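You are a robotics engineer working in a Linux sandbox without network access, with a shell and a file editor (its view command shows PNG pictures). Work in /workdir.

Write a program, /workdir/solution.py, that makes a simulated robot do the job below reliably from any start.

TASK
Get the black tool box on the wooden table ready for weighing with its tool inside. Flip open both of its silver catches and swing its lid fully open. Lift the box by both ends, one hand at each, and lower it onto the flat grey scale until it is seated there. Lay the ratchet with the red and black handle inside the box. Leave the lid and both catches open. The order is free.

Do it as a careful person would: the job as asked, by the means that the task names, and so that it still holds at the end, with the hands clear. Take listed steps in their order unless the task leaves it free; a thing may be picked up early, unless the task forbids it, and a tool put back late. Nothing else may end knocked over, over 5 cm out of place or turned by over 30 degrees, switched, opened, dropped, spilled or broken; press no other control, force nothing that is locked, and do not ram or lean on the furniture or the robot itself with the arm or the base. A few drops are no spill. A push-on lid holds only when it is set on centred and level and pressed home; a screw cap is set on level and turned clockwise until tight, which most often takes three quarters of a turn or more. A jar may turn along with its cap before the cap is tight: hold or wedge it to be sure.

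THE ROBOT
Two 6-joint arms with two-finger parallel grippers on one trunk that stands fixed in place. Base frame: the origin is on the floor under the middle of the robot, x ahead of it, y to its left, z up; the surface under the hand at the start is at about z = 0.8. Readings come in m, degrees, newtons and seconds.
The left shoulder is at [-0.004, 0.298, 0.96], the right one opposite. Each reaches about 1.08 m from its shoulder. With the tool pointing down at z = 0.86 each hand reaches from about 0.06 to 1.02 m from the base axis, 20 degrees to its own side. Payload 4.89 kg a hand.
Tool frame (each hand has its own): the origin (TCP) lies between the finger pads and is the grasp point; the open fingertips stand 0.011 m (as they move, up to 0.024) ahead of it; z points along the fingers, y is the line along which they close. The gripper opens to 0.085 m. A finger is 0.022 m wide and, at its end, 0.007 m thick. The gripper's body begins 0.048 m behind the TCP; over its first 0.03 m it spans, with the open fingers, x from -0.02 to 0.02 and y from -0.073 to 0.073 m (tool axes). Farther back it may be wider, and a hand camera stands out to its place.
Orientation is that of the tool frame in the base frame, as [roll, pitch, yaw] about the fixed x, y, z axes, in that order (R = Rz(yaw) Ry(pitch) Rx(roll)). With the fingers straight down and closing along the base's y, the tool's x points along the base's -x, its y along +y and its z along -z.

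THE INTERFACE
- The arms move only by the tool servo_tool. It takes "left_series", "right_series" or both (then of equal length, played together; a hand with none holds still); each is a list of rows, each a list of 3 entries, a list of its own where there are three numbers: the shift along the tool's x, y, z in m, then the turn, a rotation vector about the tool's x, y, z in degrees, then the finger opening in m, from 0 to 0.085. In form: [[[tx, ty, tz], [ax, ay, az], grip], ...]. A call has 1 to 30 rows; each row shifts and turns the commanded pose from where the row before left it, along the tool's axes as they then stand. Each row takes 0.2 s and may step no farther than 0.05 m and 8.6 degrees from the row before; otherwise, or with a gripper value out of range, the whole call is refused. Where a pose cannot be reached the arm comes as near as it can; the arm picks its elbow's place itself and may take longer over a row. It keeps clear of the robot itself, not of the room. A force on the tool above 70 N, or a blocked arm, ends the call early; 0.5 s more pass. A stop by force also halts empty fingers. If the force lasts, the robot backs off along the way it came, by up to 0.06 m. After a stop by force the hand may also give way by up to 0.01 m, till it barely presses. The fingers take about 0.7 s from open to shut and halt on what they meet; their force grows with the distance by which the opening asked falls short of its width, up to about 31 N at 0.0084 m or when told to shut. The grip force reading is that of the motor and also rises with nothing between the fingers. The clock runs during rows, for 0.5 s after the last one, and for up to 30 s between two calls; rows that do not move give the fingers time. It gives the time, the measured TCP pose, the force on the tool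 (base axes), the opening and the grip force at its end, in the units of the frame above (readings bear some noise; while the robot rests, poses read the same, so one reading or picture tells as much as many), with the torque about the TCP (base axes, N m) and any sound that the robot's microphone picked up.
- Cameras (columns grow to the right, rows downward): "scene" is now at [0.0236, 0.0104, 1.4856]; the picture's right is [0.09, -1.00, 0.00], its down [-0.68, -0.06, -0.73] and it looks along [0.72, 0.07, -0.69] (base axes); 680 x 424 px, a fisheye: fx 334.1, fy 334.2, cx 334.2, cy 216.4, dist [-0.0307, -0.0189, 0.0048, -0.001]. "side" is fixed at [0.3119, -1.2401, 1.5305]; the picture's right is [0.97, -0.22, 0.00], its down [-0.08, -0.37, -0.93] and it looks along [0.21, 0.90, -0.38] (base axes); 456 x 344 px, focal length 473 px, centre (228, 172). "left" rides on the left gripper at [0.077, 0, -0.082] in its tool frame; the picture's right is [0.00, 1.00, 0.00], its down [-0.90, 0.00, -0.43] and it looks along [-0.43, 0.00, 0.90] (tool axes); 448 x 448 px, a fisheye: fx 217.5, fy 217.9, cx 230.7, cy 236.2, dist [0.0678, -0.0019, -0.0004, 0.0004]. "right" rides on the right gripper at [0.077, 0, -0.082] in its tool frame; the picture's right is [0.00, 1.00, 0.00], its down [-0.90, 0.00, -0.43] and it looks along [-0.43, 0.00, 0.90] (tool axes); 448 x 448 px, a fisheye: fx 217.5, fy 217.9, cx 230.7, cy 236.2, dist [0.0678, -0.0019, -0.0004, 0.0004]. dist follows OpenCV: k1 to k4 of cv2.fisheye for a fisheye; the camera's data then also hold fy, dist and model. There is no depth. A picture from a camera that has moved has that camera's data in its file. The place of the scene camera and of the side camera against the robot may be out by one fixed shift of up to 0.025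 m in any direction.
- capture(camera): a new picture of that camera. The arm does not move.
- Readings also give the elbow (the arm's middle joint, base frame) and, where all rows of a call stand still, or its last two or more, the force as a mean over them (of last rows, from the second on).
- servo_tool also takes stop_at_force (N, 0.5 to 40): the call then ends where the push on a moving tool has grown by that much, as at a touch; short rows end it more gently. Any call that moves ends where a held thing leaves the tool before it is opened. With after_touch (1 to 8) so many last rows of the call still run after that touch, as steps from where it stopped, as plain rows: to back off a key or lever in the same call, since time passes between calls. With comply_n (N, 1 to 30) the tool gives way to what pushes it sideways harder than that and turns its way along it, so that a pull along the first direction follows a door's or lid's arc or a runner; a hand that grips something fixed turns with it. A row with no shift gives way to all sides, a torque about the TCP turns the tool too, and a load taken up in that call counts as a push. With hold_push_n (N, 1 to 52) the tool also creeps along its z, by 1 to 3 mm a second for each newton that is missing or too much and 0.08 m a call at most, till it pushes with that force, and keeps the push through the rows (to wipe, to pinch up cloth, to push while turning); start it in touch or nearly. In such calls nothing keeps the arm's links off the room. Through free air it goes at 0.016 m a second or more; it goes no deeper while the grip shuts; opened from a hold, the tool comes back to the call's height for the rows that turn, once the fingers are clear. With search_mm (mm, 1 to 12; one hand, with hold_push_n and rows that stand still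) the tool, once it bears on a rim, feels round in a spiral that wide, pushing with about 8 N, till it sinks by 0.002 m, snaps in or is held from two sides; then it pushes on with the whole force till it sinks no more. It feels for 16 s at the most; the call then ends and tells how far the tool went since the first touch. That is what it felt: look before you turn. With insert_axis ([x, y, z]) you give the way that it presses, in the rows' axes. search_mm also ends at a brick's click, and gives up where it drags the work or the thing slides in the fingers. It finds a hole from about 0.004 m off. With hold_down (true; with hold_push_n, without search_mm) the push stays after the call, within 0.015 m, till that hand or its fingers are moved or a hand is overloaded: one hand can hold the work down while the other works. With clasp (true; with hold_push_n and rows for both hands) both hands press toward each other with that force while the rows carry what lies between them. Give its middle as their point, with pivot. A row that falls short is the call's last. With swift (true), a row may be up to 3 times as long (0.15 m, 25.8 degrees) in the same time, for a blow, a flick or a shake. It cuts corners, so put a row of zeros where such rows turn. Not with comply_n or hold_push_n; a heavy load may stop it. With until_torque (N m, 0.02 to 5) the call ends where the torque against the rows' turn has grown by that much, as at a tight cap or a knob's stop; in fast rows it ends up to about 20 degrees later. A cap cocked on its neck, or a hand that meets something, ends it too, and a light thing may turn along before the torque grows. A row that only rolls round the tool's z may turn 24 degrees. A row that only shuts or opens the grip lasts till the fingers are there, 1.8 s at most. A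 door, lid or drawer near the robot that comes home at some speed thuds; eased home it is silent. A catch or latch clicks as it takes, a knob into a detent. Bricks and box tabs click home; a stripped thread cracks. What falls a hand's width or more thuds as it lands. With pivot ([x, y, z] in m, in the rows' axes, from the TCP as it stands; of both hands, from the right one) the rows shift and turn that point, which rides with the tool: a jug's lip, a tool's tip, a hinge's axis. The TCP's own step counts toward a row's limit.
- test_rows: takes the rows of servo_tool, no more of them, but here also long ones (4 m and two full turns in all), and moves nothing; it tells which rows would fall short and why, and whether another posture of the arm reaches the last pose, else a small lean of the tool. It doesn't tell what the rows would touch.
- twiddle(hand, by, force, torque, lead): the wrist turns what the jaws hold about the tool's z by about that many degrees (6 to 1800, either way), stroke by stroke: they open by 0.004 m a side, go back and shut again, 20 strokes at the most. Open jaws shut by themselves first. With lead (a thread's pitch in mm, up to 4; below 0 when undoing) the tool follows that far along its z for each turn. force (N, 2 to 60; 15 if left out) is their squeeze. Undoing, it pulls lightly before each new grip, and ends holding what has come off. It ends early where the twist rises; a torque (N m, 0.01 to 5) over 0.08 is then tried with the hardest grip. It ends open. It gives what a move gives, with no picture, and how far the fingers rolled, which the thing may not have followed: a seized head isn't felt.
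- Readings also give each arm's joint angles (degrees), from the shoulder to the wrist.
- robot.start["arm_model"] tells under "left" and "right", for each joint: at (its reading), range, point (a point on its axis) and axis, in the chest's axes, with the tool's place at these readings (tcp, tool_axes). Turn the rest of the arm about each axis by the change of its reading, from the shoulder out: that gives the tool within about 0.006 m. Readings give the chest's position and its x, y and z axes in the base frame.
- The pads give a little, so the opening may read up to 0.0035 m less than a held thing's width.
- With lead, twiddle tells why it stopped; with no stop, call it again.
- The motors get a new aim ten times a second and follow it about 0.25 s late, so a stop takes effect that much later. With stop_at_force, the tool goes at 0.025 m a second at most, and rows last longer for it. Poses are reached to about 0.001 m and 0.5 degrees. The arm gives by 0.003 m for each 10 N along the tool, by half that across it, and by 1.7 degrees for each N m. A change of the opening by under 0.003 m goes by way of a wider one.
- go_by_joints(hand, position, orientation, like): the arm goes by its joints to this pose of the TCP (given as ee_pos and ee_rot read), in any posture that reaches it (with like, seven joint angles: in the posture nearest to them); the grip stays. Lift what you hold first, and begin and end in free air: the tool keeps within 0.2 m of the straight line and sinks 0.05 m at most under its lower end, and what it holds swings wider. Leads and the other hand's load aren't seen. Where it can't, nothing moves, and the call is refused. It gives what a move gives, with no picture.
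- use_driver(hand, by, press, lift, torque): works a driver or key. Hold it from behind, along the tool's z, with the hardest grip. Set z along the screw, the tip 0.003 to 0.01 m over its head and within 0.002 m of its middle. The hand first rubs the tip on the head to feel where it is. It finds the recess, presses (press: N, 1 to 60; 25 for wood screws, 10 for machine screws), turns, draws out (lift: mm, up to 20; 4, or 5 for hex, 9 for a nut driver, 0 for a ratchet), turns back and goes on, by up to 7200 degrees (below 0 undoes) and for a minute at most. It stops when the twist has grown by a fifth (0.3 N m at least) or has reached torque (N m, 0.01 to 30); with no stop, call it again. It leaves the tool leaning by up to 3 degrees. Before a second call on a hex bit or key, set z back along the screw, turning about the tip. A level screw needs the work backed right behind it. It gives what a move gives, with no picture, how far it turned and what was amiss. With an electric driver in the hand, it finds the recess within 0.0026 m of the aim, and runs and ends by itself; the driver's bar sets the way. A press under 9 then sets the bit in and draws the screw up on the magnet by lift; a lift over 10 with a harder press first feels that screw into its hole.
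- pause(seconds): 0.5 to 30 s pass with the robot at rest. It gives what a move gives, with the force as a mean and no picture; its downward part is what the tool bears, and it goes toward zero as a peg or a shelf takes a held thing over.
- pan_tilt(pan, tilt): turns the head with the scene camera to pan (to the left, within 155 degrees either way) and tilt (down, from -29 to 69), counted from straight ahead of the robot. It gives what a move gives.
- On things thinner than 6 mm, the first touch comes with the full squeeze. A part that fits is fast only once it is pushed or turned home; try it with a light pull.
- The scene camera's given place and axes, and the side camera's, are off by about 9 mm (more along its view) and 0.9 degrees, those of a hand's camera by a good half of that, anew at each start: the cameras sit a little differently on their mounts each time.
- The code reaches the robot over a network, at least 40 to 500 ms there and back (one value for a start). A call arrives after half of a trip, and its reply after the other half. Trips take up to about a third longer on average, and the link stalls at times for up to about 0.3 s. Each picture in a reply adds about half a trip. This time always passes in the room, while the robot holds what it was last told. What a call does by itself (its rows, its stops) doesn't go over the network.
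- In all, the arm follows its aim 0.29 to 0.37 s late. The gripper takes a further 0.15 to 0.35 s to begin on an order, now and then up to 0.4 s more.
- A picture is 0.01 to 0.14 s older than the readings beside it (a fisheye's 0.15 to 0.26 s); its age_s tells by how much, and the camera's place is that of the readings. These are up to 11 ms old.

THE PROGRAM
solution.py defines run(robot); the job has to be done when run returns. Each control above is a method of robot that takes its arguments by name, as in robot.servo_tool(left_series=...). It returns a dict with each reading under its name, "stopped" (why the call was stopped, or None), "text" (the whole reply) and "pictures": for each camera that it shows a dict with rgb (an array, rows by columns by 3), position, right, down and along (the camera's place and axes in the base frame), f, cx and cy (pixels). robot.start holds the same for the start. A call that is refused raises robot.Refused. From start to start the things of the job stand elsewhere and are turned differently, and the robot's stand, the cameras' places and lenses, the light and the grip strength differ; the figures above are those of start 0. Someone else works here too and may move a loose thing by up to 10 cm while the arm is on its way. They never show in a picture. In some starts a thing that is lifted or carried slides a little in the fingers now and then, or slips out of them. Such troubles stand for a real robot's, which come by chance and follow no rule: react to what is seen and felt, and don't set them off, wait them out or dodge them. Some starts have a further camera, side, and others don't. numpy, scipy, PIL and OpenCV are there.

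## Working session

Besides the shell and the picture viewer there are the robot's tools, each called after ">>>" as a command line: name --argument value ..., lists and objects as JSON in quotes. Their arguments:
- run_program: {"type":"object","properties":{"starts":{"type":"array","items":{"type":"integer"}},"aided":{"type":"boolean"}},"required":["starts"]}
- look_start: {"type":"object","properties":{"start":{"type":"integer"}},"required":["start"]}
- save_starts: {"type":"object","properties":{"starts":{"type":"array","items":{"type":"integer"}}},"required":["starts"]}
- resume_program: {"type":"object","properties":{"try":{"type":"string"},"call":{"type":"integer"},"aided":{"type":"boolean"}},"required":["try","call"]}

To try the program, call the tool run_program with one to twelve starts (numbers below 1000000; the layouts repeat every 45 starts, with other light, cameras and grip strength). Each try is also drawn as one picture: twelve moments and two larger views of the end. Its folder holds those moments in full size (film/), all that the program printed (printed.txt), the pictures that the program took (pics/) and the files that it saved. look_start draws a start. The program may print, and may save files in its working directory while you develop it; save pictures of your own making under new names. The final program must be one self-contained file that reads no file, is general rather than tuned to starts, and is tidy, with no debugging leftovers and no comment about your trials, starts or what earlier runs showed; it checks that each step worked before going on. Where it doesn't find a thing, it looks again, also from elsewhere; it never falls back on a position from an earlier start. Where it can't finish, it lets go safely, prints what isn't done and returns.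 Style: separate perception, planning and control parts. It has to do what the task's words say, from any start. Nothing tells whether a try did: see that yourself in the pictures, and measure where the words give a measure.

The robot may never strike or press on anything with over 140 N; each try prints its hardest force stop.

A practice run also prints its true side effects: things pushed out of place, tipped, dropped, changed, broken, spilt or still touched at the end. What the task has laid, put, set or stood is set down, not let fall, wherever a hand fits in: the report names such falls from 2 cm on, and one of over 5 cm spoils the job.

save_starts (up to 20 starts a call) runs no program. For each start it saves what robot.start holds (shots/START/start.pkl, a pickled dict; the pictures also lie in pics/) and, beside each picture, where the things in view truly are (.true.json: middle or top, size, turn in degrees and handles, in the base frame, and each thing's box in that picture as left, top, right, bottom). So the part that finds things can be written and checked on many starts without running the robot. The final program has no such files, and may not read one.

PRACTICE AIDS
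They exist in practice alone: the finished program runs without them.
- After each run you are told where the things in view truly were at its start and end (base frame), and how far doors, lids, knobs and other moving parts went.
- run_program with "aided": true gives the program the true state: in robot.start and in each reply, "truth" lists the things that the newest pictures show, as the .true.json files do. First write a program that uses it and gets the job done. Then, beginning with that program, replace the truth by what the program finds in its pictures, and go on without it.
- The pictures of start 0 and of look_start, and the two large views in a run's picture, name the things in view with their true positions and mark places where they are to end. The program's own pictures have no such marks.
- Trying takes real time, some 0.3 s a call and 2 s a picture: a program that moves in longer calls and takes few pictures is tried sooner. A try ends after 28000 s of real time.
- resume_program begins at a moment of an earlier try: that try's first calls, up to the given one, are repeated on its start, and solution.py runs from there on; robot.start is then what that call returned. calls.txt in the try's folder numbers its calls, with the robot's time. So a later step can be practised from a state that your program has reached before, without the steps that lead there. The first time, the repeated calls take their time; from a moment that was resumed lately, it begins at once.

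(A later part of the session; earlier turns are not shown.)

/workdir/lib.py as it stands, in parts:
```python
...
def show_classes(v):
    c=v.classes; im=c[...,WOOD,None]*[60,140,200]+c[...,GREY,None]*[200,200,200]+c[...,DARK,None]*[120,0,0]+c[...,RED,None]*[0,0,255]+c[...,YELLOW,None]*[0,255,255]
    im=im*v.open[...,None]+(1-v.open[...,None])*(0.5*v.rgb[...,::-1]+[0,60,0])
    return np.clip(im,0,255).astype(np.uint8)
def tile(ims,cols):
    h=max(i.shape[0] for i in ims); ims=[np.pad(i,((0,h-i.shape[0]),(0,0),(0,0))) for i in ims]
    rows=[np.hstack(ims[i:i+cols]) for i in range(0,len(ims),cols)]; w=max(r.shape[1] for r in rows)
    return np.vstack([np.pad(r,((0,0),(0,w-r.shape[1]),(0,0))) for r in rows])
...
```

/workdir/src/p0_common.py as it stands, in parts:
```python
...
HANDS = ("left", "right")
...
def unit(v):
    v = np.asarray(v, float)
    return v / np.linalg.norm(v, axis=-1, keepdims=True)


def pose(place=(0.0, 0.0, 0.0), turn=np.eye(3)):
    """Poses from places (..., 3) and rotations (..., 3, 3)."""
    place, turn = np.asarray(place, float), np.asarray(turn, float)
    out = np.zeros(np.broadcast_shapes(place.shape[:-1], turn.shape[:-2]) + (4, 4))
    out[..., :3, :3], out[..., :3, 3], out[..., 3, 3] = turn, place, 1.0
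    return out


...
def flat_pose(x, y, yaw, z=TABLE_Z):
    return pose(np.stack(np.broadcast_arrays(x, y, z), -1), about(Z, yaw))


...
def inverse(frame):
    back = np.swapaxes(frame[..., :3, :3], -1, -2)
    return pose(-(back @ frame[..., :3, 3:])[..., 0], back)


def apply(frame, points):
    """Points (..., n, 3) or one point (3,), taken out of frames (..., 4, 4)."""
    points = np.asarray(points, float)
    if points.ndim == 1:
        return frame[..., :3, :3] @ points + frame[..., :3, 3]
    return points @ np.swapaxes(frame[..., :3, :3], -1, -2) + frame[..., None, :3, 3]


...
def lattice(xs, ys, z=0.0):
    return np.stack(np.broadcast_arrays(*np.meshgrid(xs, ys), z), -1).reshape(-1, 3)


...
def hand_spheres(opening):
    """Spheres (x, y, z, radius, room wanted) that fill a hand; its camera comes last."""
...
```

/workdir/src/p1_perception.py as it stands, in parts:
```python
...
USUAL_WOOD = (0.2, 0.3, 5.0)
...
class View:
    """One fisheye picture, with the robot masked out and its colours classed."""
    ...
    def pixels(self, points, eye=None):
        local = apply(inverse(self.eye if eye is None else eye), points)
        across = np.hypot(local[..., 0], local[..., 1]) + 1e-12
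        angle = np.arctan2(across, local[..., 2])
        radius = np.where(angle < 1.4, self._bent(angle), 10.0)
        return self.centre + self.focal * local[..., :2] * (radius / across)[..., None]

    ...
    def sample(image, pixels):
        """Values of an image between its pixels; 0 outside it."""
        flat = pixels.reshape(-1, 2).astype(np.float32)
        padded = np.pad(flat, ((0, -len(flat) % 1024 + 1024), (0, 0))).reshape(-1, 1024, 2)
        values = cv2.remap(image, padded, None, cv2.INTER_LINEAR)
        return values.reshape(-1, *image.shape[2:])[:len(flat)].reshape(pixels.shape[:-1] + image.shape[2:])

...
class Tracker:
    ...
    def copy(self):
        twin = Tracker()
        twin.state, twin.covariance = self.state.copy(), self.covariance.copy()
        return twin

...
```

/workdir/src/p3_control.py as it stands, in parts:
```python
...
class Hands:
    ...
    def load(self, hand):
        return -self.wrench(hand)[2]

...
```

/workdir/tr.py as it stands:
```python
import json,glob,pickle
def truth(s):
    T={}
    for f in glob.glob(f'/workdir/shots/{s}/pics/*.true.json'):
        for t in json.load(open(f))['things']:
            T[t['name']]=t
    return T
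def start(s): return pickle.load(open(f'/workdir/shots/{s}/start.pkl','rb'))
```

```bash
cd /workdir && cat dev.py lib.py t2.py t3.py
```

```text
# ---- development trace (not part of the final program)
import time as _time
np.set_printoptions(precision=3, suppress=True, linewidth=220)
_T = {}
_LOG = open("trace.txt", "w")
def _say(*a):
    print(*a, file=_LOG, flush=True)
class _Spy:
    def __init__(s, robot):
        s.r = robot; s.start = robot.start; s.Refused = robot.Refused; s.n = 0; s.note(robot.start); s.clock = 0
    def note(s, r):
        for t in r.get("truth", []) or []: _T[t["name"]] = t
    def __getattr__(s, name):
        def call(**k):
            r = getattr(s.r, name)(**k); s.n += 1; s.note(r); s.clock = r.get("clock", s.clock)
            if name == "servo_tool":
                known = ('mean force', 'clock', '_ee_', 'contact_force', 'wrist_torque', '_width', 'gripper_force', 'joint angles', '_elbow', 'joints allow', 'chest', 'head pan', 'stops so far')
                extra = [l[:110] for l in r['text'].split('\n') if l and not any(q in l for q in known)]
                hs = [h for h in HANDS if h + "_series" in k]
                _say('  #%d t%.0f n%d' % (s.n, r['clock'], len(k[hs[0] + '_series'])), *["%s %s F%s M%s w%.4f" % (h[0], np.array(r[h + '_ee_pos']), np.array(r.get(h + '_mean force', r[h + '_contact_force'])).round(1), np.array(r[h + '_wrist_torque']), r[h + '_width']) for h in hs], extra or '')
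                for l in extra:
                    if 'leant' in l or 'thud' in l or 'blocked' in l: print('!! #%d' % s.n, l)
            elif name == "capture": _say('  #%d pic %s' % (s.n, k['camera']))
            return r
        return call
def _err(frame, name):
    if frame is None: return 'None'
    t = _T.get(name)
    own = '(%.4f %.4f %.1f)' % (*frame[:2, 3], yaw_of(frame))
    if not t or 'yaw' not in t: return own
    return own + ' err(%.1f %.1f %.1f)' % (*(1000 * (frame[:2, 3] - t['centre'][:2])), wrapped(yaw_of(frame) - t['yaw']))
def _wrap(cls, name, show=None):
    f = getattr(cls, name)
    def g(self, *a, **k):
        if show is None: _say('%s.%s' % (cls.__name__, name), *[x for x in a if isinstance(x, str)])
        r = f(self, *a, **k)
        if show is not None: _say('%s.%s ->' % (cls.__name__, name), show(self, r, a))
        return r
    setattr(cls, name, g)
for _n in ('flip_catch', 'open_lid', 'pick', 'lay', 'take_box', 'lower_box', 'leave_box'): _wrap(Skills, _n)
for _n in ('survey', 'open_box', 'put_ratchet_in', 'carry', 'let_go'): _wrap(Job, _n)
for _n in ('search_box', 'follow_box', 'tell_front'): _wrap(Eyes, _n, lambda s, r, a: '%s lid %.0f %s sp%.1f' % (r, s.world.lid, _err(s.world.box, 'tool box'), 1000 * s.tracker.box_spread()))
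_wrap(Eyes, 'search_scale', lambda s, r, a: '%s %s' % (r, _err(s.world.scale, 'parts scale')))
_wrap(Eyes, 'search_ratchet', lambda s, r, a: '%s in=%s %s' % (r, s.world.ratchet_inside, _err(s.world.ratchet, 'ratchet')))
_wrap(Tracker, 'update', lambda s, r, a: '%d %.2f' % r)
_hc = handle_contrast
def handle_contrast(*a):
    r = _hc(*a); _say('   handle %.2f' % r); return r
_ps = plan_steps
def plan_steps(planner, world):
    t = _time.time(); steps = _ps(planner, world)
    txt = 'plan: ' + ' '.join(s.kind if s.goal is None else 'carry%s(%.2f,%.2f,%.0f)' % ('S' * int(s.onto_scale), *s.goal[:2, 3], yaw_of(s.goal)) for s in steps) + ' %.0fs' % (_time.time() - t)
    print(txt); _say(txt); return steps
_init = Setback.__init__
def _noted(self, *a): _say('SETBACK', *a); _init(self, *a)
Setback.__init__ = _noted
def run(robot):
    spy = _Spy(robot); job = Job(spy)
    try: job.run()
    finally: print('calls', spy.n, 'clock', spy.clock); _say('mounts', job.eyes.tracker.state[6:] * np.tile([1000] * 3 + [1] * 3, 3))
import glob,sys,time,pickle,json
exec(''.join(open(f).read() for f in sorted(glob.glob('/workdir/src/p*.py'))))
from tr import truth,start
np.set_printoptions(precision=4,suppress=True,linewidth=200)
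def bulk_of(r,arms):
    cs=[];rs=[]
    for h in HANDS:
        c,ra,_=arms[h].spheres(tool_of(r,h),min(r[h+'_width'],0.085)); cs.append(c); rs.append(ra)
    return np.concatenate(cs),np.concatenate(rs)
def tframe(T,n):
    t=T[n]; return flat_pose(t['centre'][0],t['centre'][1],t['yaw'])
def err(a,b,mod=360):
    if a is None: return '      None      '
    d=a[:2,3]-b[:2,3]; return '%5.1f %5.1f %5.1f'%(d[0]*1000,d[1]*1000,(yaw_of(a)-yaw_of(b)+mod/2)%mod-mod/2)
def show_classes(v):
    c=v.classes; im=c[...,WOOD,None]*[60,140,200]+c[...,GREY,None]*[200,200,200]+c[...,DARK,None]*[120,0,0]+c[...,RED,None]*[0,0,255]+c[...,YELLOW,None]*[0,255,255]
    im=im*v.open[...,None]+(1-v.open[...,None])*(0.5*v.rgb[...,::-1]+[0,60,0])
    return np.clip(im,0,255).astype(np.uint8)
def tile(ims,cols):
    h=max(i.shape[0] for i in ims); ims=[np.pad(i,((0,h-i.shape[0]),(0,0),(0,0))) for i in ims]
    rows=[np.hstack(ims[i:i+cols]) for i in range(0,len(ims),cols)]; w=max(r.shape[1] for r in rows)
    return np.vstack([np.pad(r,((0,0),(0,w-r.shape[1]),(0,0))) for r in rows])
def true_world(s):
    T=truth(s); t=pickle.load(open('/workdir/tables.pkl','rb'))[s]
    t=flat_pose(round(t[0,3]/0.05)*0.05,round(t[1,3]/0.05)*0.05,round(yaw_of(t)/90)*90)
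    return World(t,tframe(T,'tool box'),tframe(T,'parts scale'),tframe(T,'ratchet'))
def ls(t):
    z=t[:3,2]; return '%3.0f,%3.0f'%(np.degrees(np.arctan2(z[0],-z[2])),np.degrees(np.arcsin(z[1])))
def cs(c,k=1): return '%s %4.1f %s'%(c.hand[0],c.cost,ls(c.tools[k])) if c.hand else '      --      '
def carry_s(c,w): return '%4.1f L%s R%s turn %4.0f'%(c.cost,ls(c.holds['left'][1]),ls(c.holds['right'][1]),wrapped(yaw_of(c.route[-1])-yaw_of(w.box))) if c.holds else '             --                 '
def why(P,hand,tools,opening,room,top=3,label=None):
    """tools (V,K,4,4): print binding constraint of best ways"""
    arm=P.arms[hand]; ang,sl=arm.joints(tools); re=sl/0.02; e=P.ease(hand,tools,opening,room); tot=np.minimum(re,e).min(1)
    for v in np.argsort(-tot)[:top]:
        k=np.minimum(re,e)[v].argmin(); msg='reach %.1f@%d ease %.1f@%d'%(re[v].min(),re[v].argmin(),e[v].min(),e[v].argmin())
        k=e[v].argmin(); c,ra,wa=arm.spheres(tools[v,k],opening); best=(9,)
        for i,b in enumerate(room.blocks):
            g=(b.distance(c)-ra-wa)/(2*wa); g[:3]=9; best=min(best,(g.min(),'blk%d'%i,int(g.argmin())))
        for i,b in enumerate(room.riding):
            fr=room.frames if room.frames.ndim==2 else room.frames[k]
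            g=(b.placed(fr).distance(c)-ra-wa)/(2*wa); g[:3]=9; best=min(best,(g.min(),'ride%d'%i,int(g.argmin())))
        g=(c[:,2]-0.8-ra-wa)/(2*wa); g[:3]=9; best=min(best,(g.min(),'floor',int(g.argmin())))
        print('   ',hand,v,label[v] if label is not None else '',msg,'%.1f %s sph%d'%best,ang[v,re[v].argmin()].round())
def fake_bare(w):
    def bare(p):
        loc=apply(inverse(w.table),p)
        return on_table(w.table,p,0.0)&~((loc[...,0]>0.33)&(loc[...,1]>-0.42))|(slab((0.11,0.21),(-1,1)).placed(w.box).distance(p)<0)
    return bare
def describe(P,w,steps):
    out=[]
    for st in steps:
        if st.kind=='open':
            c=[P.catch(w,1),P.catch(w,-1)]; w=replace(w,open_catches=frozenset((1,-1))); l=P.lid(w); w=replace(w,lid=LID_OPEN)
            bar=apply(l.tools[-3],(0,0,0.007))-HINGE; ang=np.degrees(np.arctan2(bar[2],-bar[0]))-5
            out.append('open[%.1f %.1f %.1f@%.0f]'%(c[0].cost,c[1].cost,l.cost,ang))
        elif st.kind=='ratchet':
            c=P.ratchet(w); out.append('rat[%.1f]'%c.cost); w=replace(w,ratchet_inside=True,ratchet=w.box@c.goal)
        else:
            c=P.carry(w,st.goal); 
            kind='pinch' if w.lid else 'clasp' if c.holds and abs(c.holds['left'][1][1,3])>0.15 else 'LONG'
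            out.append('%s[%.1f %s→%s%.2f,%.2f,%.0f]'%(kind,c.cost,('L%s R%s'%(ls(c.holds['left'][1]),ls(c.holds['right'][1]))).replace(' ','') if c.holds else '','S ' if st.onto_scale else '',*st.goal[:2,3],yaw_of(st.goal)))
            w=replace(w,ratchet=st.goal@inverse(w.box)@w.ratchet if w.ratchet_inside else w.ratchet,box=st.goal)
    return ' '.join(out)
from lib import *
tabs={}
for s in (list(map(int,sys.argv[1:])) or range(60)):
    t0=time.time()
    r=start(s); T=truth(s); arms={h:Arm(h,r) for h in HANDS}; b=bulk_of(r,arms)
    views=[View(c,r['pictures'][c],b) for c in CAMERAS]
    w=World(); w.table=find_table(views)
    if w.table is None: print(s,'no table'); continue
    tk=Tracker(); tk.put('table',w.table); tk.update(views,w,(0.07,0.04,0.02,0.01)); t_0=w.table; w.table=tk.frame('table')
    res=[]
    for g in box_guesses(views,w.table,BOX_TOP):
        k=tk.copy(); k.put('box',g); w.box=g; met,share=k.update(views,w,(0.04,0.025,0.012,0.006)); res.append((met,share,k,g))
    res.sort(key=lambda x:-x[0]); met,share,tk,g=res[0]; w.box=tk.frame('box'); w.table=tk.frame('table')
    for v in views: v.eye=tk.eye(v)
    tb=tframe(T,'tool box')
    fl=w.box@pose(turn=about(Z,180))
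    if abs(wrapped(yaw_of(w.box)-yaw_of(tb)))>90: w.box,fl=fl,w.box
    hc=handle_contrast(views,w.box),handle_contrast(views,fl)
    sc=find_scale(views,w)
    ra=find_ratchet(views,w.table[:3,3],0.8,TABLE_Z,[SHUT_BOX.placed(w.box)])
    tabs[s]=w.table
    print('%2d'%s,'T %.3f %.3f %5.1f'%(*w.table[:2,3],yaw_of(w.table)),'| B',err(w.box,tb),'%3d %.2f sp%.1f'%(met,share,1000*tk.box_spread()),'h %.2f %.2f'%hc,'| S',err(sc,tframe(T,'parts scale')),'| R',err(ra,tframe(T,'ratchet')),'%.1fs'%(time.time()-t0),flush=True)
if len(tabs)>=45: pickle.dump(tabs,open('tables.pkl','wb'))
from lib import *
r=start(0); P=Planner({h:Arm(h,r) for h in HANDS})
for s in (list(map(int,sys.argv[1:])) or range(45)):
    t0=time.time(); w=true_world(s); w.bare=fake_bare(w)
    S=Strategy(P,w,False); cost,steps=S.search(); c0=cost; t1=time.time()
    if cost>5: S=Strategy(P,w,True); t1=time.time(); cost,steps=S.search()
    print('%2d %.2f %5.2f %4.0f'%(s,*w.box[:2,3],yaw_of(w.box)),'%.1f %.1f'%(c0,cost),describe(P,w,steps),'n%d c%d %.0f+%.0fs'%(len(S.frames),len(S.checked),t1-t0,time.time()-t1),flush=True)
```

```bash
cd /workdir && ls runs/010_start31 runs/010_start31/film runs/010_start31/pics | head -120; cut -c1-220 runs/010_start31/trace.txt | sed -n 1,400p | grep -v "Tracker.update" | tail -150
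```

```text
runs/010_start31:
calls.txt
film
film.png
pics
printed.txt
solution.py
trace.txt

runs/010_start31/film:
00_0s.png
01_28s.png
02_69s.png
03_97s.png
04_133s.png
05_179s.png
06_225s.png
07_269s.png
08_324s.png
09_362s.png
10_415s.png
11_426s.png

runs/010_start31/pics:
000_left.json
000_left.png
000_right.json
000_right.png
000_scene.json
000_scene.png
000_side.json
000_side.png
004_left.json
004_left.png
007_left.json
007_left.png
013_right.json
013_right.png
017_right.json
017_right.png
022_scene.json
022_scene.png
023_left.json
023_left.png
024_right.json
024_right.png
027_left.json
027_left.png
035_left.json
035_left.png
044_left.json
044_left.png
054_left.json
054_left.png
055_scene.json
055_scene.png
059_right.json
059_right.png
062_right.json
062_right.png
067_left.json
067_left.png
071_right.json
071_right.png
074_right.json
074_right.png
080_scene.json
080_scene.png
081_left.json
081_left.png
082_right.json
082_right.png
085_right.json
085_right.png
087_right.json
087_right.png
098_right.json
098_right.png
099_scene.json
099_scene.png
106_right.json
106_right.png
109_scene.json
109_scene.png
110_left.json
110_left.png
111_right.json
111_right.png
113_left.json
113_left.png
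116_left.json
116_left.png
119_scene.json
119_scene.png
120_left.json
120_left.png
121_right.json
121_right.png
123_left.json
123_left.png
126_left.json
126_left.png
128_left.json
128_left.png
134_scene.json
134_scene.png
135_left.json
135_left.png
136_right.json
136_right.png
138_left.json
138_left.png
140_left.json
140_left.png
144_scene.json
144_scene.png
145_left.json
145_left.png
146_right.json
146_right.png
  #81 pic right
Eyes.search_ratchet -> True in=False (0.6743 0.0022 -91.3) err(-1.7 -102.8 177.7)
SETBACK the ratchet is not to be seen in the box
Job.let_go
Job.survey
  #82 t246 n24 r [ 0.3   -0.271  1.259] F[-0.4 -0.3 -0.1] M[0.01 0.02 0.02] w0.0850 
  #84 pic scene
  #85 pic left
  #86 pic right
Eyes.search_box -> True lid 105 (0.6778 0.1711 0.8) err(0.8 -0.9 -0.2) sp1.2
Eyes.search_scale -> True (0.4161 0.0776 173.1) err(0.1 -1.4 0.1)
Eyes.search_ratchet -> False in=False (0.6743 0.0022 -91.3) err(-1.7 -102.8 177.7)
  #87 t256 n19 l [0.678 0.193 1.049] F[-0.  -0.1 -0.2] M[0.   0.   0.02] w0.0848 
  #88 pic left
Eyes.search_scale -> True (0.4149 0.0788 173.2) err(-1.1 -0.2 0.2)
Eyes.search_ratchet -> True in=False (0.6778 0.0948 90.4) err(1.8 -10.2 -0.6)
plan: ratchet carryS(-0.01,0.01,142) 0s
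Job.put_ratchet_in
  #89 t263 n18 l [0.679 0.13  1.027] F[0.2 0.2 0.1] M[ 0.01  0.01 -0.02] w0.0478 
  #90 pic left
Eyes.search_ratchet -> True in=False (0.6727 0.0022 -94.5) err(-3.3 -102.8 174.5)
SETBACK the next step is out of reach
Job.let_go
Job.survey
  #91 t268 n18 l [0.3   0.269 1.258] F[-0.5  0.1 -0.3] M[0.01 0.01 0.02] w0.0848 
  #93 pic scene
  #94 pic left
  #95 pic right
Eyes.search_box -> True lid 105 (0.6777 0.1709 0.8) err(0.7 -1.1 -0.2) sp1.2
Eyes.search_scale -> True (0.4161 0.0776 173.1) err(0.1 -1.4 0.1)
Eyes.search_ratchet -> False in=False (0.6727 0.0022 -94.5) err(-3.3 -102.8 174.5)
  #96 t278 n19 l [0.68  0.193 1.05 ] F[ 0.3 -0.1 -0.2] M[0.01 0.01 0.01] w0.0848 
  #97 pic left
Eyes.search_scale -> True (0.4149 0.0788 173.2) err(-1.1 -0.2 0.2)
Eyes.search_ratchet -> True in=False (0.6772 0.0950 90.7) err(1.2 -10.0 -0.3)
plan: ratchet carryS(-0.01,0.01,142) 1s
Job.put_ratchet_in
  #98 t286 n18 l [0.678 0.13  1.028] F[-0.  -0.1  0. ] M[-0.04  0.01  0.03] w0.0478 
  #99 pic left
Eyes.search_ratchet -> True in=False (0.6800 0.1018 87.8) err(4.0 -3.2 -3.2)
  #100 t293 n11 l [0.681 0.136 0.879] F[-0.1  0.1 -0.1] M[ 0.01 -0.01 -0.01] w0.0478 
  #101 pic left
Eyes.search_ratchet -> True in=False (0.6820 0.0034 -89.0) err(6.0 -101.6 -180.0)
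  #102 t295 n3 l [0.68  0.137 0.978] F[-0.1 -0.1 -0.9] M[0.01 0.01 0.02] w0.0478 
SETBACK the next step is out of reach
Job.let_go
  #103 t298 n5 l [0.681 0.138 1.026] F[-0.2 -0.3  0.2] M[-0.01 -0.01  0.04] w0.0478 
Job.survey
  #104 t303 n17 l [0.299 0.269 1.258] F[-0.4  0.2 -0.1] M[ 0.01  0.02 -0.04] w0.0848 
  #106 pic scene
  #107 pic left
  #108 pic right
Eyes.search_box -> True lid 105 (0.6778 0.1709 0.8) err(0.8 -1.1 -0.2) sp1.2
Eyes.search_scale -> True (0.4161 0.0776 173.1) err(0.1 -1.4 0.1)
Eyes.search_ratchet -> False in=False (0.6820 0.0034 -89.0) err(6.0 -101.6 -180.0)
  #109 t312 n16 l [0.679 0.196 1.048] F[ 0.3 -0.1 -0.1] M[-0.06  0.03 -0.02] w0.0848 
  #110 pic left
Eyes.search_scale -> True (0.4149 0.0788 173.2) err(-1.1 -0.2 0.2)
Eyes.search_ratchet -> True in=False (0.6784 0.0967 84.8) err(2.4 -8.3 -6.2)
plan: ratchet carryS(-0.01,0.01,142) 0s
Job.put_ratchet_in
  #111 t319 n17 l [0.681 0.13  1.027] F[-0.1  0.  -0.1] M[ 0.01 -0.01  0.04] w0.0478 
  #112 pic left
Eyes.search_ratchet -> True in=False (0.6750 0.0017 -91.9) err(-1.0 -103.3 177.1)
SETBACK the next step is out of reach
Job.let_go
Job.survey
  #113 t324 n17 l [0.298 0.267 1.259] F[-0.2  0.4  0.3] M[-0.01 -0.01  0.01] w0.0848 
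  #115 pic scene
  #116 pic left
  #117 pic right
Eyes.search_box -> True lid 105 (0.6778 0.1708 0.8) err(0.8 -1.2 -0.2) sp1.2
Eyes.search_scale -> True (0.4161 0.0776 173.1) err(0.1 -1.4 0.1)
Eyes.search_ratchet -> False in=False (0.6750 0.0017 -91.9) err(-1.0 -103.3 177.1)
  #118 t333 n16 l [0.68  0.194 1.048] F[ 0.6  0.  -0.2] M[-0.03  0.02 -0.01] w0.0848 
  #119 pic left
Eyes.search_scale -> True (0.4149 0.0788 173.2) err(-1.1 -0.2 0.2)
Eyes.search_ratchet -> True in=False (0.6772 0.0949 90.0) err(1.2 -10.1 -1.0)
plan: ratchet carryS(-0.01,0.01,142) 0s
Job.put_ratchet_in
  #120 t340 n17 l [0.677 0.131 1.027] F[ 0.2 -0.   0. ] M[-0.02 -0.01  0.01] w0.0482 
  #121 pic left
Eyes.search_ratchet -> True in=False (0.6840 0.0034 -84.2) err(8.0 -101.6 -175.2)
SETBACK the next step is out of reach
Job.let_go
Job.survey
  #122 t345 n18 l [0.3   0.269 1.26 ] F[-0.  -0.2 -0. ] M[-0.01  0.02  0.  ] w0.0848 
  #124 pic scene
  #125 pic left
  #126 pic right
Eyes.search_box -> True lid 105 (0.6775 0.1708 0.8) err(0.5 -1.2 -0.2) sp1.2
Eyes.search_scale -> True (0.4161 0.0776 173.1) err(0.1 -1.4 0.1)
Eyes.search_ratchet -> True in=True (0.6705 0.1001 106.1) err(-5.5 -4.9 15.1)
plan: carryS(-0.01,0.01,142) 0s
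Job.carry
  #127 t357 n25 l [0.711 0.37  1.028] F[ 0.3  0.1 -0.3] M[ 0.01 -0.03  0.  ] w0.0448 
  #128 t362 n21 r [ 0.715 -0.026  1.026] F[ 0.1  0.3 -0.2] M[ 0.    0.06 -0.01] w0.0446 
  #129 pic scene
  #130 pic left
  #131 pic right
Eyes.follow_box -> True lid 105 (0.6774 0.1712 0.8) err(0.4 -0.8 -0.2) sp0.7
Eyes.search_scale -> True (0.4149 0.0788 173.2) err(-1.1 -0.2 0.2)
Skills.take_box
  #132 t370 n11 l [0.712 0.37  0.904] F[ 0.1 -0.1 -0. ] M[0.02 0.03 0.  ] w0.0448 r [ 0.719 -0.028  0.905] F[ 0.2  0.1 -0.2] M[ 0.03 -0.01  0.01] w0.0446 
  #133 t371 n1 l [0.712 0.369 0.904] F[ 0.  -1.1  0.6] M[0.   0.03 0.01] w0.0448 r [ 0.717 -0.026  0.904] F[-0.4  0.3  0.2] M[ 0.   -0.01  0.01] w0.0446 
  #134 t373 n1 l [0.712 0.37  0.904] F[ 0.2  1.4 -0. ] M[0.03 0.2  0.1 ] w0.0040 r [ 0.717 -0.025  0.903] F[ 0.  -0.3  0. ] M[-0.03 -0.12  0.12] w0.0037 
  #135 t375 n9 l [0.712 0.37  0.922] F[  0.5   3.5 -11.9] M[0.05 0.03 0.1 ] w0.0040 r [ 0.718 -0.026  0.921] F[ -0.9  -3.2 -12.4] M[-0.11  0.04  0.16] w0.0037 
  #136 t378 n10 l [0.713 0.37  0.949] F[  0.7   3.8 -11.8] M[0.04 0.04 0.16] w0.0040 r [ 0.719 -0.026  0.948] F[ -0.9  -4.  -12.5] M[-0.09  0.09  0.17] w0.0037 
  #137 pic scene
Eyes.search_scale -> True (0.4136 0.0788 173.2) err(-2.4 -0.2 0.2)
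  #138 t382 n13 l [0.689 0.334 0.95 ] F[  0.5   3.9 -12.1] M[ 0.08 -0.01  0.06] w0.0040 r [ 0.616 -0.056  0.949] F[ -1.1  -3.9 -12.6] M[-0.07  0.04 -0.03] w0.0037 
  #139 pic scene
Eyes.search_scale -> True (0.4136 0.0776 174.4) err(-2.4 -1.4 1.4)
  #140 t386 n13 l [0.661 0.288 0.95 ] F[  1.6   4.3 -12.3] M[ 0.12  0.03 -0.04] w0.0040 r [ 0.513 -0.078  0.948] F[ -2.   -4.6 -12.9] M[-0.06  0.07  0.02] w0.0037 
  #141 pic scene
Eyes.search_scale -> True (0.4136 0.0777 174.3) err(-2.4 -1.3 1.3)
  #142 t390 n13 l [0.63  0.238 0.95 ] F[  1.2   2.8 -12.2] M[ 0.1   0.02 -0.1 ] w0.0040 r [ 0.413 -0.093  0.949] F[ -1.8  -3.1 -12.7] M[-0.03  0.08 -0.1 ] w0.0037 
  #143 pic scene
Eyes.search_scale -> True (0.4112 0.0776 173.2) err(-4.8 -1.4 0.2)
  #144 t393 n13 l [0.594 0.181 0.949] F[  2.3   2.9 -12.1] M[ 0.1  -0.01 -0.06] w0.0040 r [ 0.316 -0.101  0.949] F[ -2.7  -3.  -12.8] M[-0.07  0.1  -0.06] w0.0037 
  #145 pic scene
Eyes.search_scale -> True (0.4173 0.0738 173.7) err(1.3 -5.2 0.7)
Skills.lower_box
  #146 t396 n4 l [0.593 0.181 0.946] F[  1.8   2.2 -12.2] M[ 0.09 -0.01 -0.04] w0.0040 r [ 0.316 -0.101  0.946] F[ -1.6  -1.8 -12.6] M[-0.05  0.03  0.  ] w0.0037 
  #147 t397 n4 l [0.593 0.181 0.941] F[  1.5   1.9 -12.4] M[ 0.08  0.02 -0.09] w0.0040 r [ 0.315 -0.1    0.942] F[ -1.5  -1.8 -12.8] M[ 0.01  0.08 -0.07] w0.0037 
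  #148 t399 n4 l [0.593 0.182 0.937] F[  1.9   1.8 -12.2] M[ 0.04  0.   -0.04] w0.0040 r [ 0.315 -0.101  0.938] F[ -1.9  -2.1 -13. ] M[ 0.01  0.05 -0.01] w0.0037 
  #149 t400 n4 l [0.593 0.181 0.934] F[  2.    2.  -12.2] M[ 0.11 -0.02 -0.1 ] w0.0040 r [ 0.315 -0.101  0.933] F[ -1.5  -2.  -12.6] M[ 0.02  0.03 -0.07] w0.0037 
  #150 t402 n4 l [0.594 0.181 0.93 ] F[  0.8   1.2 -12.4] M[ 0.08  0.05 -0.12] w0.0040 r [ 0.315 -0.1    0.929] F[ -0.6  -1.4 -13. ] M[ 0.    0.03 -0.06] w0.0037 
  #151 t404 n4 l [0.594 0.182 0.926] F[  1.    1.3 -12.2] M[ 0.06  0.01 -0.08] w0.0040 r [ 0.316 -0.101  0.926] F[ -0.8  -1.2 -12.8] M[ 0.02  0.05 -0.02] w0.0037 
  #152 t405 n4 l [0.593 0.182 0.923] F[ 0.6  2.6 -7.4] M[-0.05 -0.12 -0.04] w0.0040 r [ 0.316 -0.1    0.924] F[-2.3 -0.3 -7.4] M[-0.12 -0.06  0.  ] w0.0037 
  #153 t407 n4 l [0.594 0.181 0.923] F[-0.5  2.9 -3.2] M[-0.03 -0.15 -0.11] w0.0040 r [ 0.316 -0.1    0.923] F[-1.5 -0.4 -4.7] M[-0.12 -0.05 -0.11] w0.0037 
  #154 t408 n4 l [0.593 0.181 0.923] F[0.6 2.4 1.1] M[-0.11 -0.2  -0.15] w0.0040 r [ 0.315 -0.1    0.923] F[-1.4 -0.2 -1.5] M[-0.09 -0.04 -0.05] w0.0037 
Skills.leave_box
  #155 t411 n1 l [0.593 0.181 0.923] F[-0.3 -0.2 -2.4] M[-0.01  0.   -0.01] w0.0450 r [ 0.315 -0.1    0.923] F[-0.2 -0.2 -2.2] M[ 0.01 -0.02 -0.04] w0.0447 
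  #156 t412 n1 l [0.593 0.181 0.923] F[-0.2 -0.1  0.1] M[-0.05 -0.01  0.01] w0.0450 r [ 0.315 -0.1    0.923] F[ 0.  -0.2 -0.1] M[-0.04 -0.01  0.02] w0.0447 
  #157 t415 n10 l [0.592 0.181 1.041] F[ 0.  -0.1  0.4] M[0.03 0.   0.02] w0.0450 r [ 0.316 -0.1    1.043] F[-0.2 -0.   0.3] M[-0.01  0.03  0.01] w0.0447 
  #158 pic scene
  #159 pic left
  #160 pic right
Eyes.follow_box -> True lid 105 (0.4275 0.0666 -44.8) err(-0.5 -0.4 0.2) sp1.0
Job.survey
  #161 t420 n17 l [0.298 0.267 1.256] F[-0.3  0.1 -0.2] M[-0.01 -0.01  0.04] w0.0846 
  #162 t424 n12 r [ 0.301 -0.269  1.26 ] F[-0.3 -0.2  0.4] M[-0.02  0.    0.02] w0.0848 
  #164 pic scene
  #165 pic left
  #166 pic right
Eyes.search_box -> True lid 105 (0.4283 0.0667 -44.9) err(0.3 -0.3 0.1) sp0.9
Eyes.search_scale -> True (0.4162 0.0751 173.8) err(0.2 -3.9 -0.2)
Eyes.search_ratchet -> True in=True (0.3769 0.0225 45.0) err(-3.1 2.5 0.0)
mounts [ -4.979 -17.254  15.22    0.327   0.015   0.336   3.404   5.35   -9.447  -0.076   0.613  -0.135   0.227  -4.056   1.853   0.067   0.647  -0.109]
```

```bash
cd /workdir && cat runs/010_start31/printed.txt; ls shots/0 shots/0/pics; cat shots/0/pics/*scene*.true.json | head -120; cat tr.py cam.py mont.py
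```

```text
plan: open ratchet carryS(-0.01,0.01,135) 1s
Setback: the ratchet does not stay in its place.
plan: ratchet carryS(-0.01,0.01,135) 0s
Setback: the ratchet is not to be seen in the box.
plan: ratchet carryS(-0.01,0.01,142) 0s
Setback: the next step is out of reach.
plan: ratchet carryS(-0.01,0.01,142) 1s
Setback: the next step is out of reach.
plan: ratchet carryS(-0.01,0.01,142) 0s
Setback: the next step is out of reach.
plan: ratchet carryS(-0.01,0.01,142) 0s
Setback: the next step is out of reach.
plan: carryS(-0.01,0.01,142) 0s
The open box stands on the scale with the ratchet in it.
calls 166 clock 424.9
shots/0:
pics
start.pkl

shots/0/pics:
000_left.json
000_left.png
000_left.true.json
000_right.json
000_right.png
000_right.true.json
000_scene.json
000_scene.png
000_scene.true.json
000_side.json
000_side.png
000_side.true.json
{"time_s": 0.0, "things": [{"name": "left tool box catch", "centre": [0.912, -0.152, 0.918], "handles": [[0.921, -0.163, 0.934]], "moves": "turns", "axis": [0.88, -0.48, 0.0], "pivot": [0.908, -0.14, 0.891], "now": 0.0, "shut_open": [0.0, 80.0]}, {"name": "right tool box catch", "centre": [1.035, 0.073, 0.918], "handles": [[1.049, 0.072, 0.934]], "moves": "turns", "axis": [-0.88, 0.48, 0.0], "pivot": [1.023, 0.07, 0.891], "now": 0.0, "shut_open": [0.0, 80.0]}, {"name": "tool box lid", "centre": [0.879, 0.012, 0.952], "handles": [[0.988, -0.047, 0.941]], "moves": "turns", "axis": [-0.48, -0.88, 0.0], "pivot": [0.786, 0.063, 0.921], "now": -0.0, "shut_open": [0.0, 105.0], "box": [281, 123, 428, 202]}, {"name": "tool box", "centre": [0.876, 0.014, 0.86], "size": [0.2, 0.4, 0.12], "yaw": 151.0, "tilt": 0, "foot_top_z": [0.8, 0.92], "box": [284, 158, 426, 233]}, {"name": "parts scale", "centre": [0.567, 0.179, 0.809], "size": [0.17, 0.22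, 0.018], "yaw": -166.0, "tilt": 0, "foot_top_z": [0.8, 0.818], "box": [243, 229, 330, 288]}, {"name": "ratchet", "centre": [0.428, -0.334, 0.816], "size": [0.199, 0.034, 0.032], "yaw": -172.0, "tilt": 0, "foot_top_z": [0.8, 0.832], "handles": [[0.48, -0.327, 0.812]], "box": [462, 276, 505, 352]}]}import json,glob,pickle
def truth(s):
    T={}
    for f in glob.glob(f'/workdir/shots/{s}/pics/*.true.json'):
        for t in json.load(open(f))['things']:
            T[t['name']]=t
    return T
def start(s): return pickle.load(open(f'/workdir/shots/{s}/start.pkl','rb'))
import numpy as np, cv2, json
class Cam:
    def __init__(s,p):
        s.rgb=p.get('rgb'); s.p=np.array(p['position'],float)
        s.R=np.array([p['right'],p['down'],p['along']],float)
        s.f=p['f']; s.fy=p.get('fy',p['f']); s.cx=p['cx']; s.cy=p['cy']; s.k=np.array(p['dist']) if p.get('model')=='fisheye' else None
    def proj(s,P):
        q=(np.asarray(P,float)-s.p)@s.R.T
        if s.k is None:
            return np.stack([s.cx+s.f*q[...,0]/q[...,2],s.cy+s.fy*q[...,1]/q[...,2]],-1)
        r=np.hypot(q[...,0],q[...,1])+1e-12; t=np.arctan2(r,q[...,2]); t2=t*t; k=s.k
        d=t*(1+t2*(k[0]+t2*(k[1]+t2*(k[2]+t2*k[3]))))
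        d=np.where(t>1.5,10,d)
        return np.stack([s.cx+s.f*d*q[...,0]/r,s.cy+s.fy*d*q[...,1]/r],-1)
    def ray(s,uv):
        uv=np.asarray(uv,float); x=(uv[...,0]-s.cx)/s.f; y=(uv[...,1]-s.cy)/s.fy
        if s.k is None:
            q=np.stack([x,y,np.ones_like(x)],-1); q/=np.linalg.norm(q,axis=-1,keepdims=True); return q@s.R
        d=np.hypot(x,y)+1e-12; t=d.copy(); k=s.k
        for _ in range(12):
            t2=t*t; t=d/(1+t2*(k[0]+t2*(k[1]+t2*(k[2]+t2*k[3]))))
        return np.stack([np.sin(t)*x/d,np.sin(t)*y/d,np.cos(t)],-1)@s.R
    def onz(s,uv,z):
        r=s.ray(uv); return s.p+r*((z-s.p[2])/r[...,2])[...,None]
    def plane(s,o,u,v,ur,vr,res):
        U,V=np.meshgrid(np.arange(ur[0],ur[1],res*np.sign(ur[1]-ur[0])),np.arange(vr[0],vr[1],res*np.sign(vr[1]-vr[0])))
        P=np.array(o)+U[...,None]*np.array(u)+V[...,None]*np.array(v)
        m=s.proj(P).astype(np.float32)
        return cv2.remap(s.rgb,m[...,0],m[...,1],cv2.INTER_CUBIC)
def load(path):
    p=json.load(open(path+'.json')); p['rgb']=cv2.imread(path+'.png')[:,:,::-1].copy(); return Cam(p)
def grid(im,ur,vr,res,step):
    im=im.copy()
    for a in np.arange(np.ceil(min(ur)/step),max(ur)/step)*step:
        x=int(round(abs(a-ur[0])/res)); cv2.line(im,(x,0),(x,im.shape[0]),(0,160,255),1); cv2.putText(im,'%.3g'%round(a,4),(x+2,12),0,0.4,(0,255,0),1)
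    for a in np.arange(np.ceil(min(vr)/step),max(vr)/step)*step:
        y=int(round(abs(a-vr[0])/res)); cv2.line(im,(0,y),(im.shape[1],y),(0,160,255),1); cv2.putText(im,'%.3g'%round(a,4),(2,y-2),0,0.4,(0,255,0),1)
    return im
import sys,cv2,numpy as np,os
def mont(files,out,cols=3,scale=1.0,crop=None):
    ims=[]
    for f in files:
        im=cv2.imread(f)
        if crop: im=im[crop[1]:crop[3],crop[0]:crop[2]]
        im=cv2.resize(im,None,fx=scale,fy=scale,interpolation=cv2.INTER_CUBIC if scale>1 else cv2.INTER_AREA)
        cv2.putText(im,os.path.basename(f)[:-4],(3,16),0,0.5,(0,255,0),1); ims.append(im)
    h=max(i.shape[0] for i in ims); w=max(i.shape[1] for i in ims)
    ims=[np.pad(i,((0,h-i.shape[0]),(0,w-i.shape[1]),(0,0))) for i in ims]
    while len(ims)%cols: ims.append(np.zeros_like(ims[0]))
    cv2.imwrite(out,np.vstack([np.hstack(ims[i:i+cols]) for i in range(0,len(ims),cols)]))
if __name__=='__main__':
    mont(sys.argv[4:],sys.argv[1],int(sys.argv[2]),float(sys.argv[3]))
```

```bash
cd /workdir && P=runs/010_start31/pics; python3 mont.py pics/a.png 3 1.0 $P/059_right.png $P/062_right.png $P/085_right.png $P/087_right.png $P/106_right.png $P/113_left.png; grep -n "search_ratchet\|pic " runs/010_start31/trace.txt | head -70; cat runs/010_start31/calls.txt | head -70
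```

```text
9:  #3 pic left
11:  #5 pic left
18:  #9 pic right
21:  #12 pic right
30:  #16 pic scene
31:  #17 pic left
32:  #18 pic right
37:Eyes.search_ratchet -> True in=False (0.4067 -0.3370 -130.9) err(-2.3 1.0 2.1)
41:  #20 pic left
51:  #26 pic left
61:  #32 pic left
73:  #40 pic left
74:  #41 pic scene
81:  #44 pic right
82:Eyes.search_ratchet -> True in=False (0.4089 -0.3369 -131.3) err(-0.1 1.1 1.7)
84:  #46 pic right
85:Eyes.search_ratchet -> True in=False (0.4730 -0.2605 51.7) err(64.0 77.5 -175.3)
89:  #50 pic left
90:Eyes.search_ratchet -> True in=False (0.4095 -0.3364 -130.5) err(0.5 1.6 2.5)
93:  #53 pic right
94:Eyes.search_ratchet -> True in=False (0.4089 -0.3364 -130.5) err(-0.1 1.6 2.5)
96:  #55 pic right
97:Eyes.search_ratchet -> True in=False (0.4753 -0.2587 51.0) err(66.3 79.3 -176.0)
104:  #60 pic scene
105:  #61 pic left
106:  #62 pic right
117:Eyes.search_ratchet -> True in=False (0.4067 -0.3381 -132.0) err(-2.3 -0.1 1.0)
121:  #64 pic right
122:Eyes.search_ratchet -> True in=False (0.4106 -0.3375 -133.5) err(1.6 0.5 -0.5)
124:  #66 pic right
125:Eyes.search_ratchet -> True in=False (0.4090 -0.3381 -129.4) err(-0.0 -0.1 3.6)
134:  #74 pic right
135:  #75 pic scene
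145:  #81 pic right
146:Eyes.search_ratchet -> True in=False (0.6743 0.0022 -91.3) err(-1.7 -102.8 177.7)
151:  #84 pic scene
152:  #85 pic left
153:  #86 pic right
164:Eyes.search_ratchet -> False in=False (0.6743 0.0022 -91.3) err(-1.7 -102.8 177.7)
166:  #88 pic left
168:Eyes.search_ratchet -> True in=False (0.6778 0.0948 90.4) err(1.8 -10.2 -0.6)
172:  #90 pic left
173:Eyes.search_ratchet -> True in=False (0.6727 0.0022 -94.5) err(-3.3 -102.8 174.5)
178:  #93 pic scene
179:  #94 pic left
180:  #95 pic right
191:Eyes.search_ratchet -> False in=False (0.6727 0.0022 -94.5) err(-3.3 -102.8 174.5)
193:  #97 pic left
195:Eyes.search_ratchet -> True in=False (0.6772 0.0950 90.7) err(1.2 -10.0 -0.3)
199:  #99 pic left
200:Eyes.search_ratchet -> True in=False (0.6800 0.1018 87.8) err(4.0 -3.2 -3.2)
202:  #101 pic left
203:Eyes.search_ratchet -> True in=False (0.6820 0.0034 -89.0) err(6.0 -101.6 -180.0)
210:  #106 pic scene
211:  #107 pic left
212:  #108 pic right
223:Eyes.search_ratchet -> False in=False (0.6820 0.0034 -89.0) err(6.0 -101.6 -180.0)
225:  #110 pic left
227:Eyes.search_ratchet -> True in=False (0.6784 0.0967 84.8) err(2.4 -8.3 -6.2)
231:  #112 pic left
232:Eyes.search_ratchet -> True in=False (0.6750 0.0017 -91.9) err(-1.0 -103.3 177.1)
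237:  #115 pic scene
238:  #116 pic left
239:  #117 pic right
250:Eyes.search_ratchet -> False in=False (0.6750 0.0017 -91.9) err(-1.0 -103.3 177.1)
252:  #119 pic left
254:Eyes.search_ratchet -> True in=False (0.6772 0.0949 90.0) err(1.2 -10.1 -1.0)
258:  #121 pic left
259:Eyes.search_ratchet -> True in=False (0.6840 0.0034 -84.2) err(8.0 -101.6 -175.2)
264:  #124 pic scene
1 4.5 s servo_tool
2 7.7 s servo_tool
3 7.9 s capture
4 13.6 s servo_tool
5 13.8 s capture
6 18.1 s servo_tool
7 22.1 s servo_tool
8 27.5 s servo_tool
9 27.7 s capture
10 31.9 s servo_tool
11 35.9 s servo_tool
12 36.0 s capture
13 40.6 s servo_tool
14 44.6 s servo_tool
15 45.9 s pan_tilt
16 46.0 s capture
17 46.4 s capture
18 46.6 s capture
19 55.1 s servo_tool
20 55.3 s capture
21 59.9 s servo_tool
22 64.1 s servo_tool
23 67.5 s servo_tool
24 69.3 s servo_tool
25 73.0 s servo_tool
26 73.2 s capture
27 77.7 s servo_tool
28 81.9 s servo_tool
29 85.1 s servo_tool
30 86.9 s servo_tool
31 91.7 s servo_tool
32 91.9 s capture
33 97.5 s servo_tool
34 98.5 s servo_tool
35 100.1 s servo_tool
36 102.3 s servo_tool
37 109.1 s servo_tool
38 111.6 s servo_tool
39 114.4 s servo_tool
40 114.6 s capture
41 114.9 s capture
42 119.5 s servo_tool
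43 125.7 s servo_tool
44 125.9 s capture
45 133.4 s servo_tool
46 133.6 s capture
47 135.3 s servo_tool
48 141.5 s servo_tool
49 147.6 s servo_tool
50 147.7 s capture
51 153.4 s servo_tool
52 159.6 s servo_tool
53 159.8 s capture
54 167.4 s servo_tool
55 167.5 s capture
56 169.2 s servo_tool
57 172.3 s servo_tool
58 178.6 s servo_tool
59 179.7 s pan_tilt
60 179.9 s capture
61 180.2 s capture
62 180.5 s capture
63 190.6 s servo_tool
64 190.8 s capture
65 198.4 s servo_tool
66 198.6 s capture
67 202.2 s servo_tool
68 203.8 s servo_tool
69 206.2 s servo_tool
70 207.7 s servo_tool
```

View /workdir/pics/a.png

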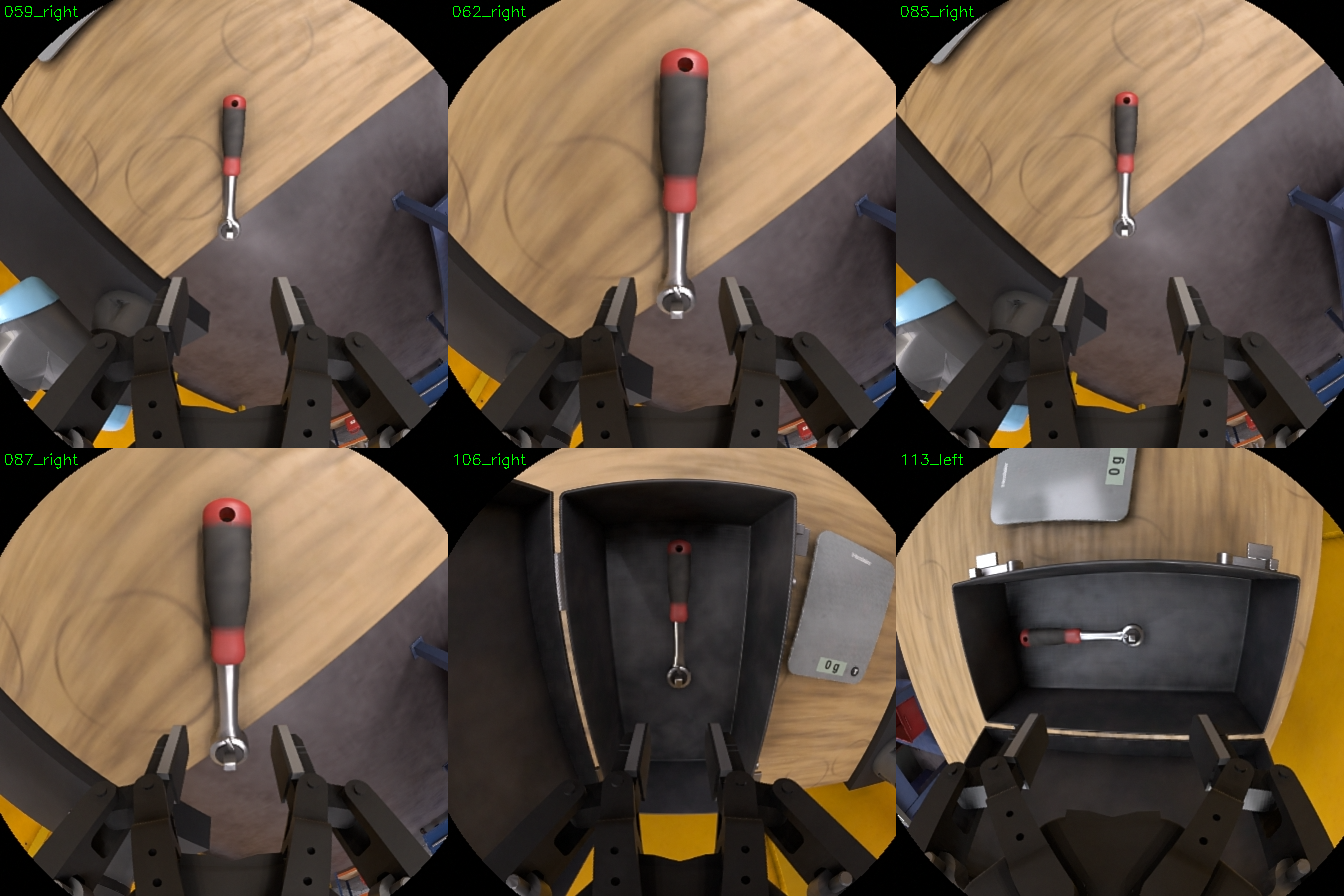

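```bash
cd /workdir && cat runs/010_start31/pics/062_right.json; echo; cat >> lib.py <<'EOF'
MOUNT=pose((0.077,0,-0.082),np.column_stack([(0,1,0),unit((-0.9,0,-0.43)),unit((-0.43,0,0.9))]))
def view_of(path,opening=0.048,wood=USUAL_WOOD,bulk=None):
    p=json.load(open(path+'.json')); p['rgb']=cv2.imread(path+'.png')[:,:,::-1].copy(); cam=path.split('_')[-1]
    if bulk is None:
        if cam in HANDS:
            eye=pose(p['position'],np.column_stack([p['right'],p['down'],p['along']])); tool=eye@inverse(MOUNT); h=hand_spheres(opening); bulk=(apply(tool,h[:,:3]),h[:,3])
        else: bulk=(np.zeros((1,3)),np.array([0.01]))
    return View(cam,p,bulk,wood)
def ortho(v,frame,z,xr,yr,res=0.0005,cls=False):
    xs,ys=np.arange(*xr,res),np.arange(*yr,res)[::-1]
    pts=apply(frame,lattice(xs,ys,z)).reshape(len(ys),len(xs),3)
    im=show_classes(v).astype(np.float32) if cls else v.rgb[...,::-1].copy()
    return np.clip(v.sample(im,v.pixels(pts)),0,255).astype(np.uint8)
EOF
cat > t5.py <<'EOF'
from lib import *
P='runs/010_start31/pics/'
ims=[]
for n,fr,op in (('062_right',flat_pose(0.409,-0.338,-133),.048),('059_right',flat_pose(0.409,-0.338,-133),.048),('106_right',flat_pose(0.676,0.105,91,0.804),.032),('113_left',flat_pose(0.676,0.105,91,0.804),.085),('022_scene',flat_pose(0.409,-0.338,-133),0)):
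    v=view_of(P+n,op)
    ims+=[ortho(v,fr,0.013,(-0.15,0.15),(-0.04,0.04)),ortho(v,fr,0.013,(-0.15,0.15),(-0.04,0.04),cls=True)]
cv2.imwrite('pics/a.png',tile(ims,2))
EOF
python3 t5.py
```

```text
{"position": [0.4355, -0.305, 0.9617], "right": [0.752, -0.6591, 0.0027], "down": [-0.5952, -0.6772, 0.4327], "along": [-0.2834, -0.3271, -0.9015], "f": 217.5, "cx": 230.7, "cy": 236.2, "fy": 217.9, "dist": [0.0678, -0.0019, -0.0004, 0.0004], "model": "fisheye", "age_s": 0.211}
```

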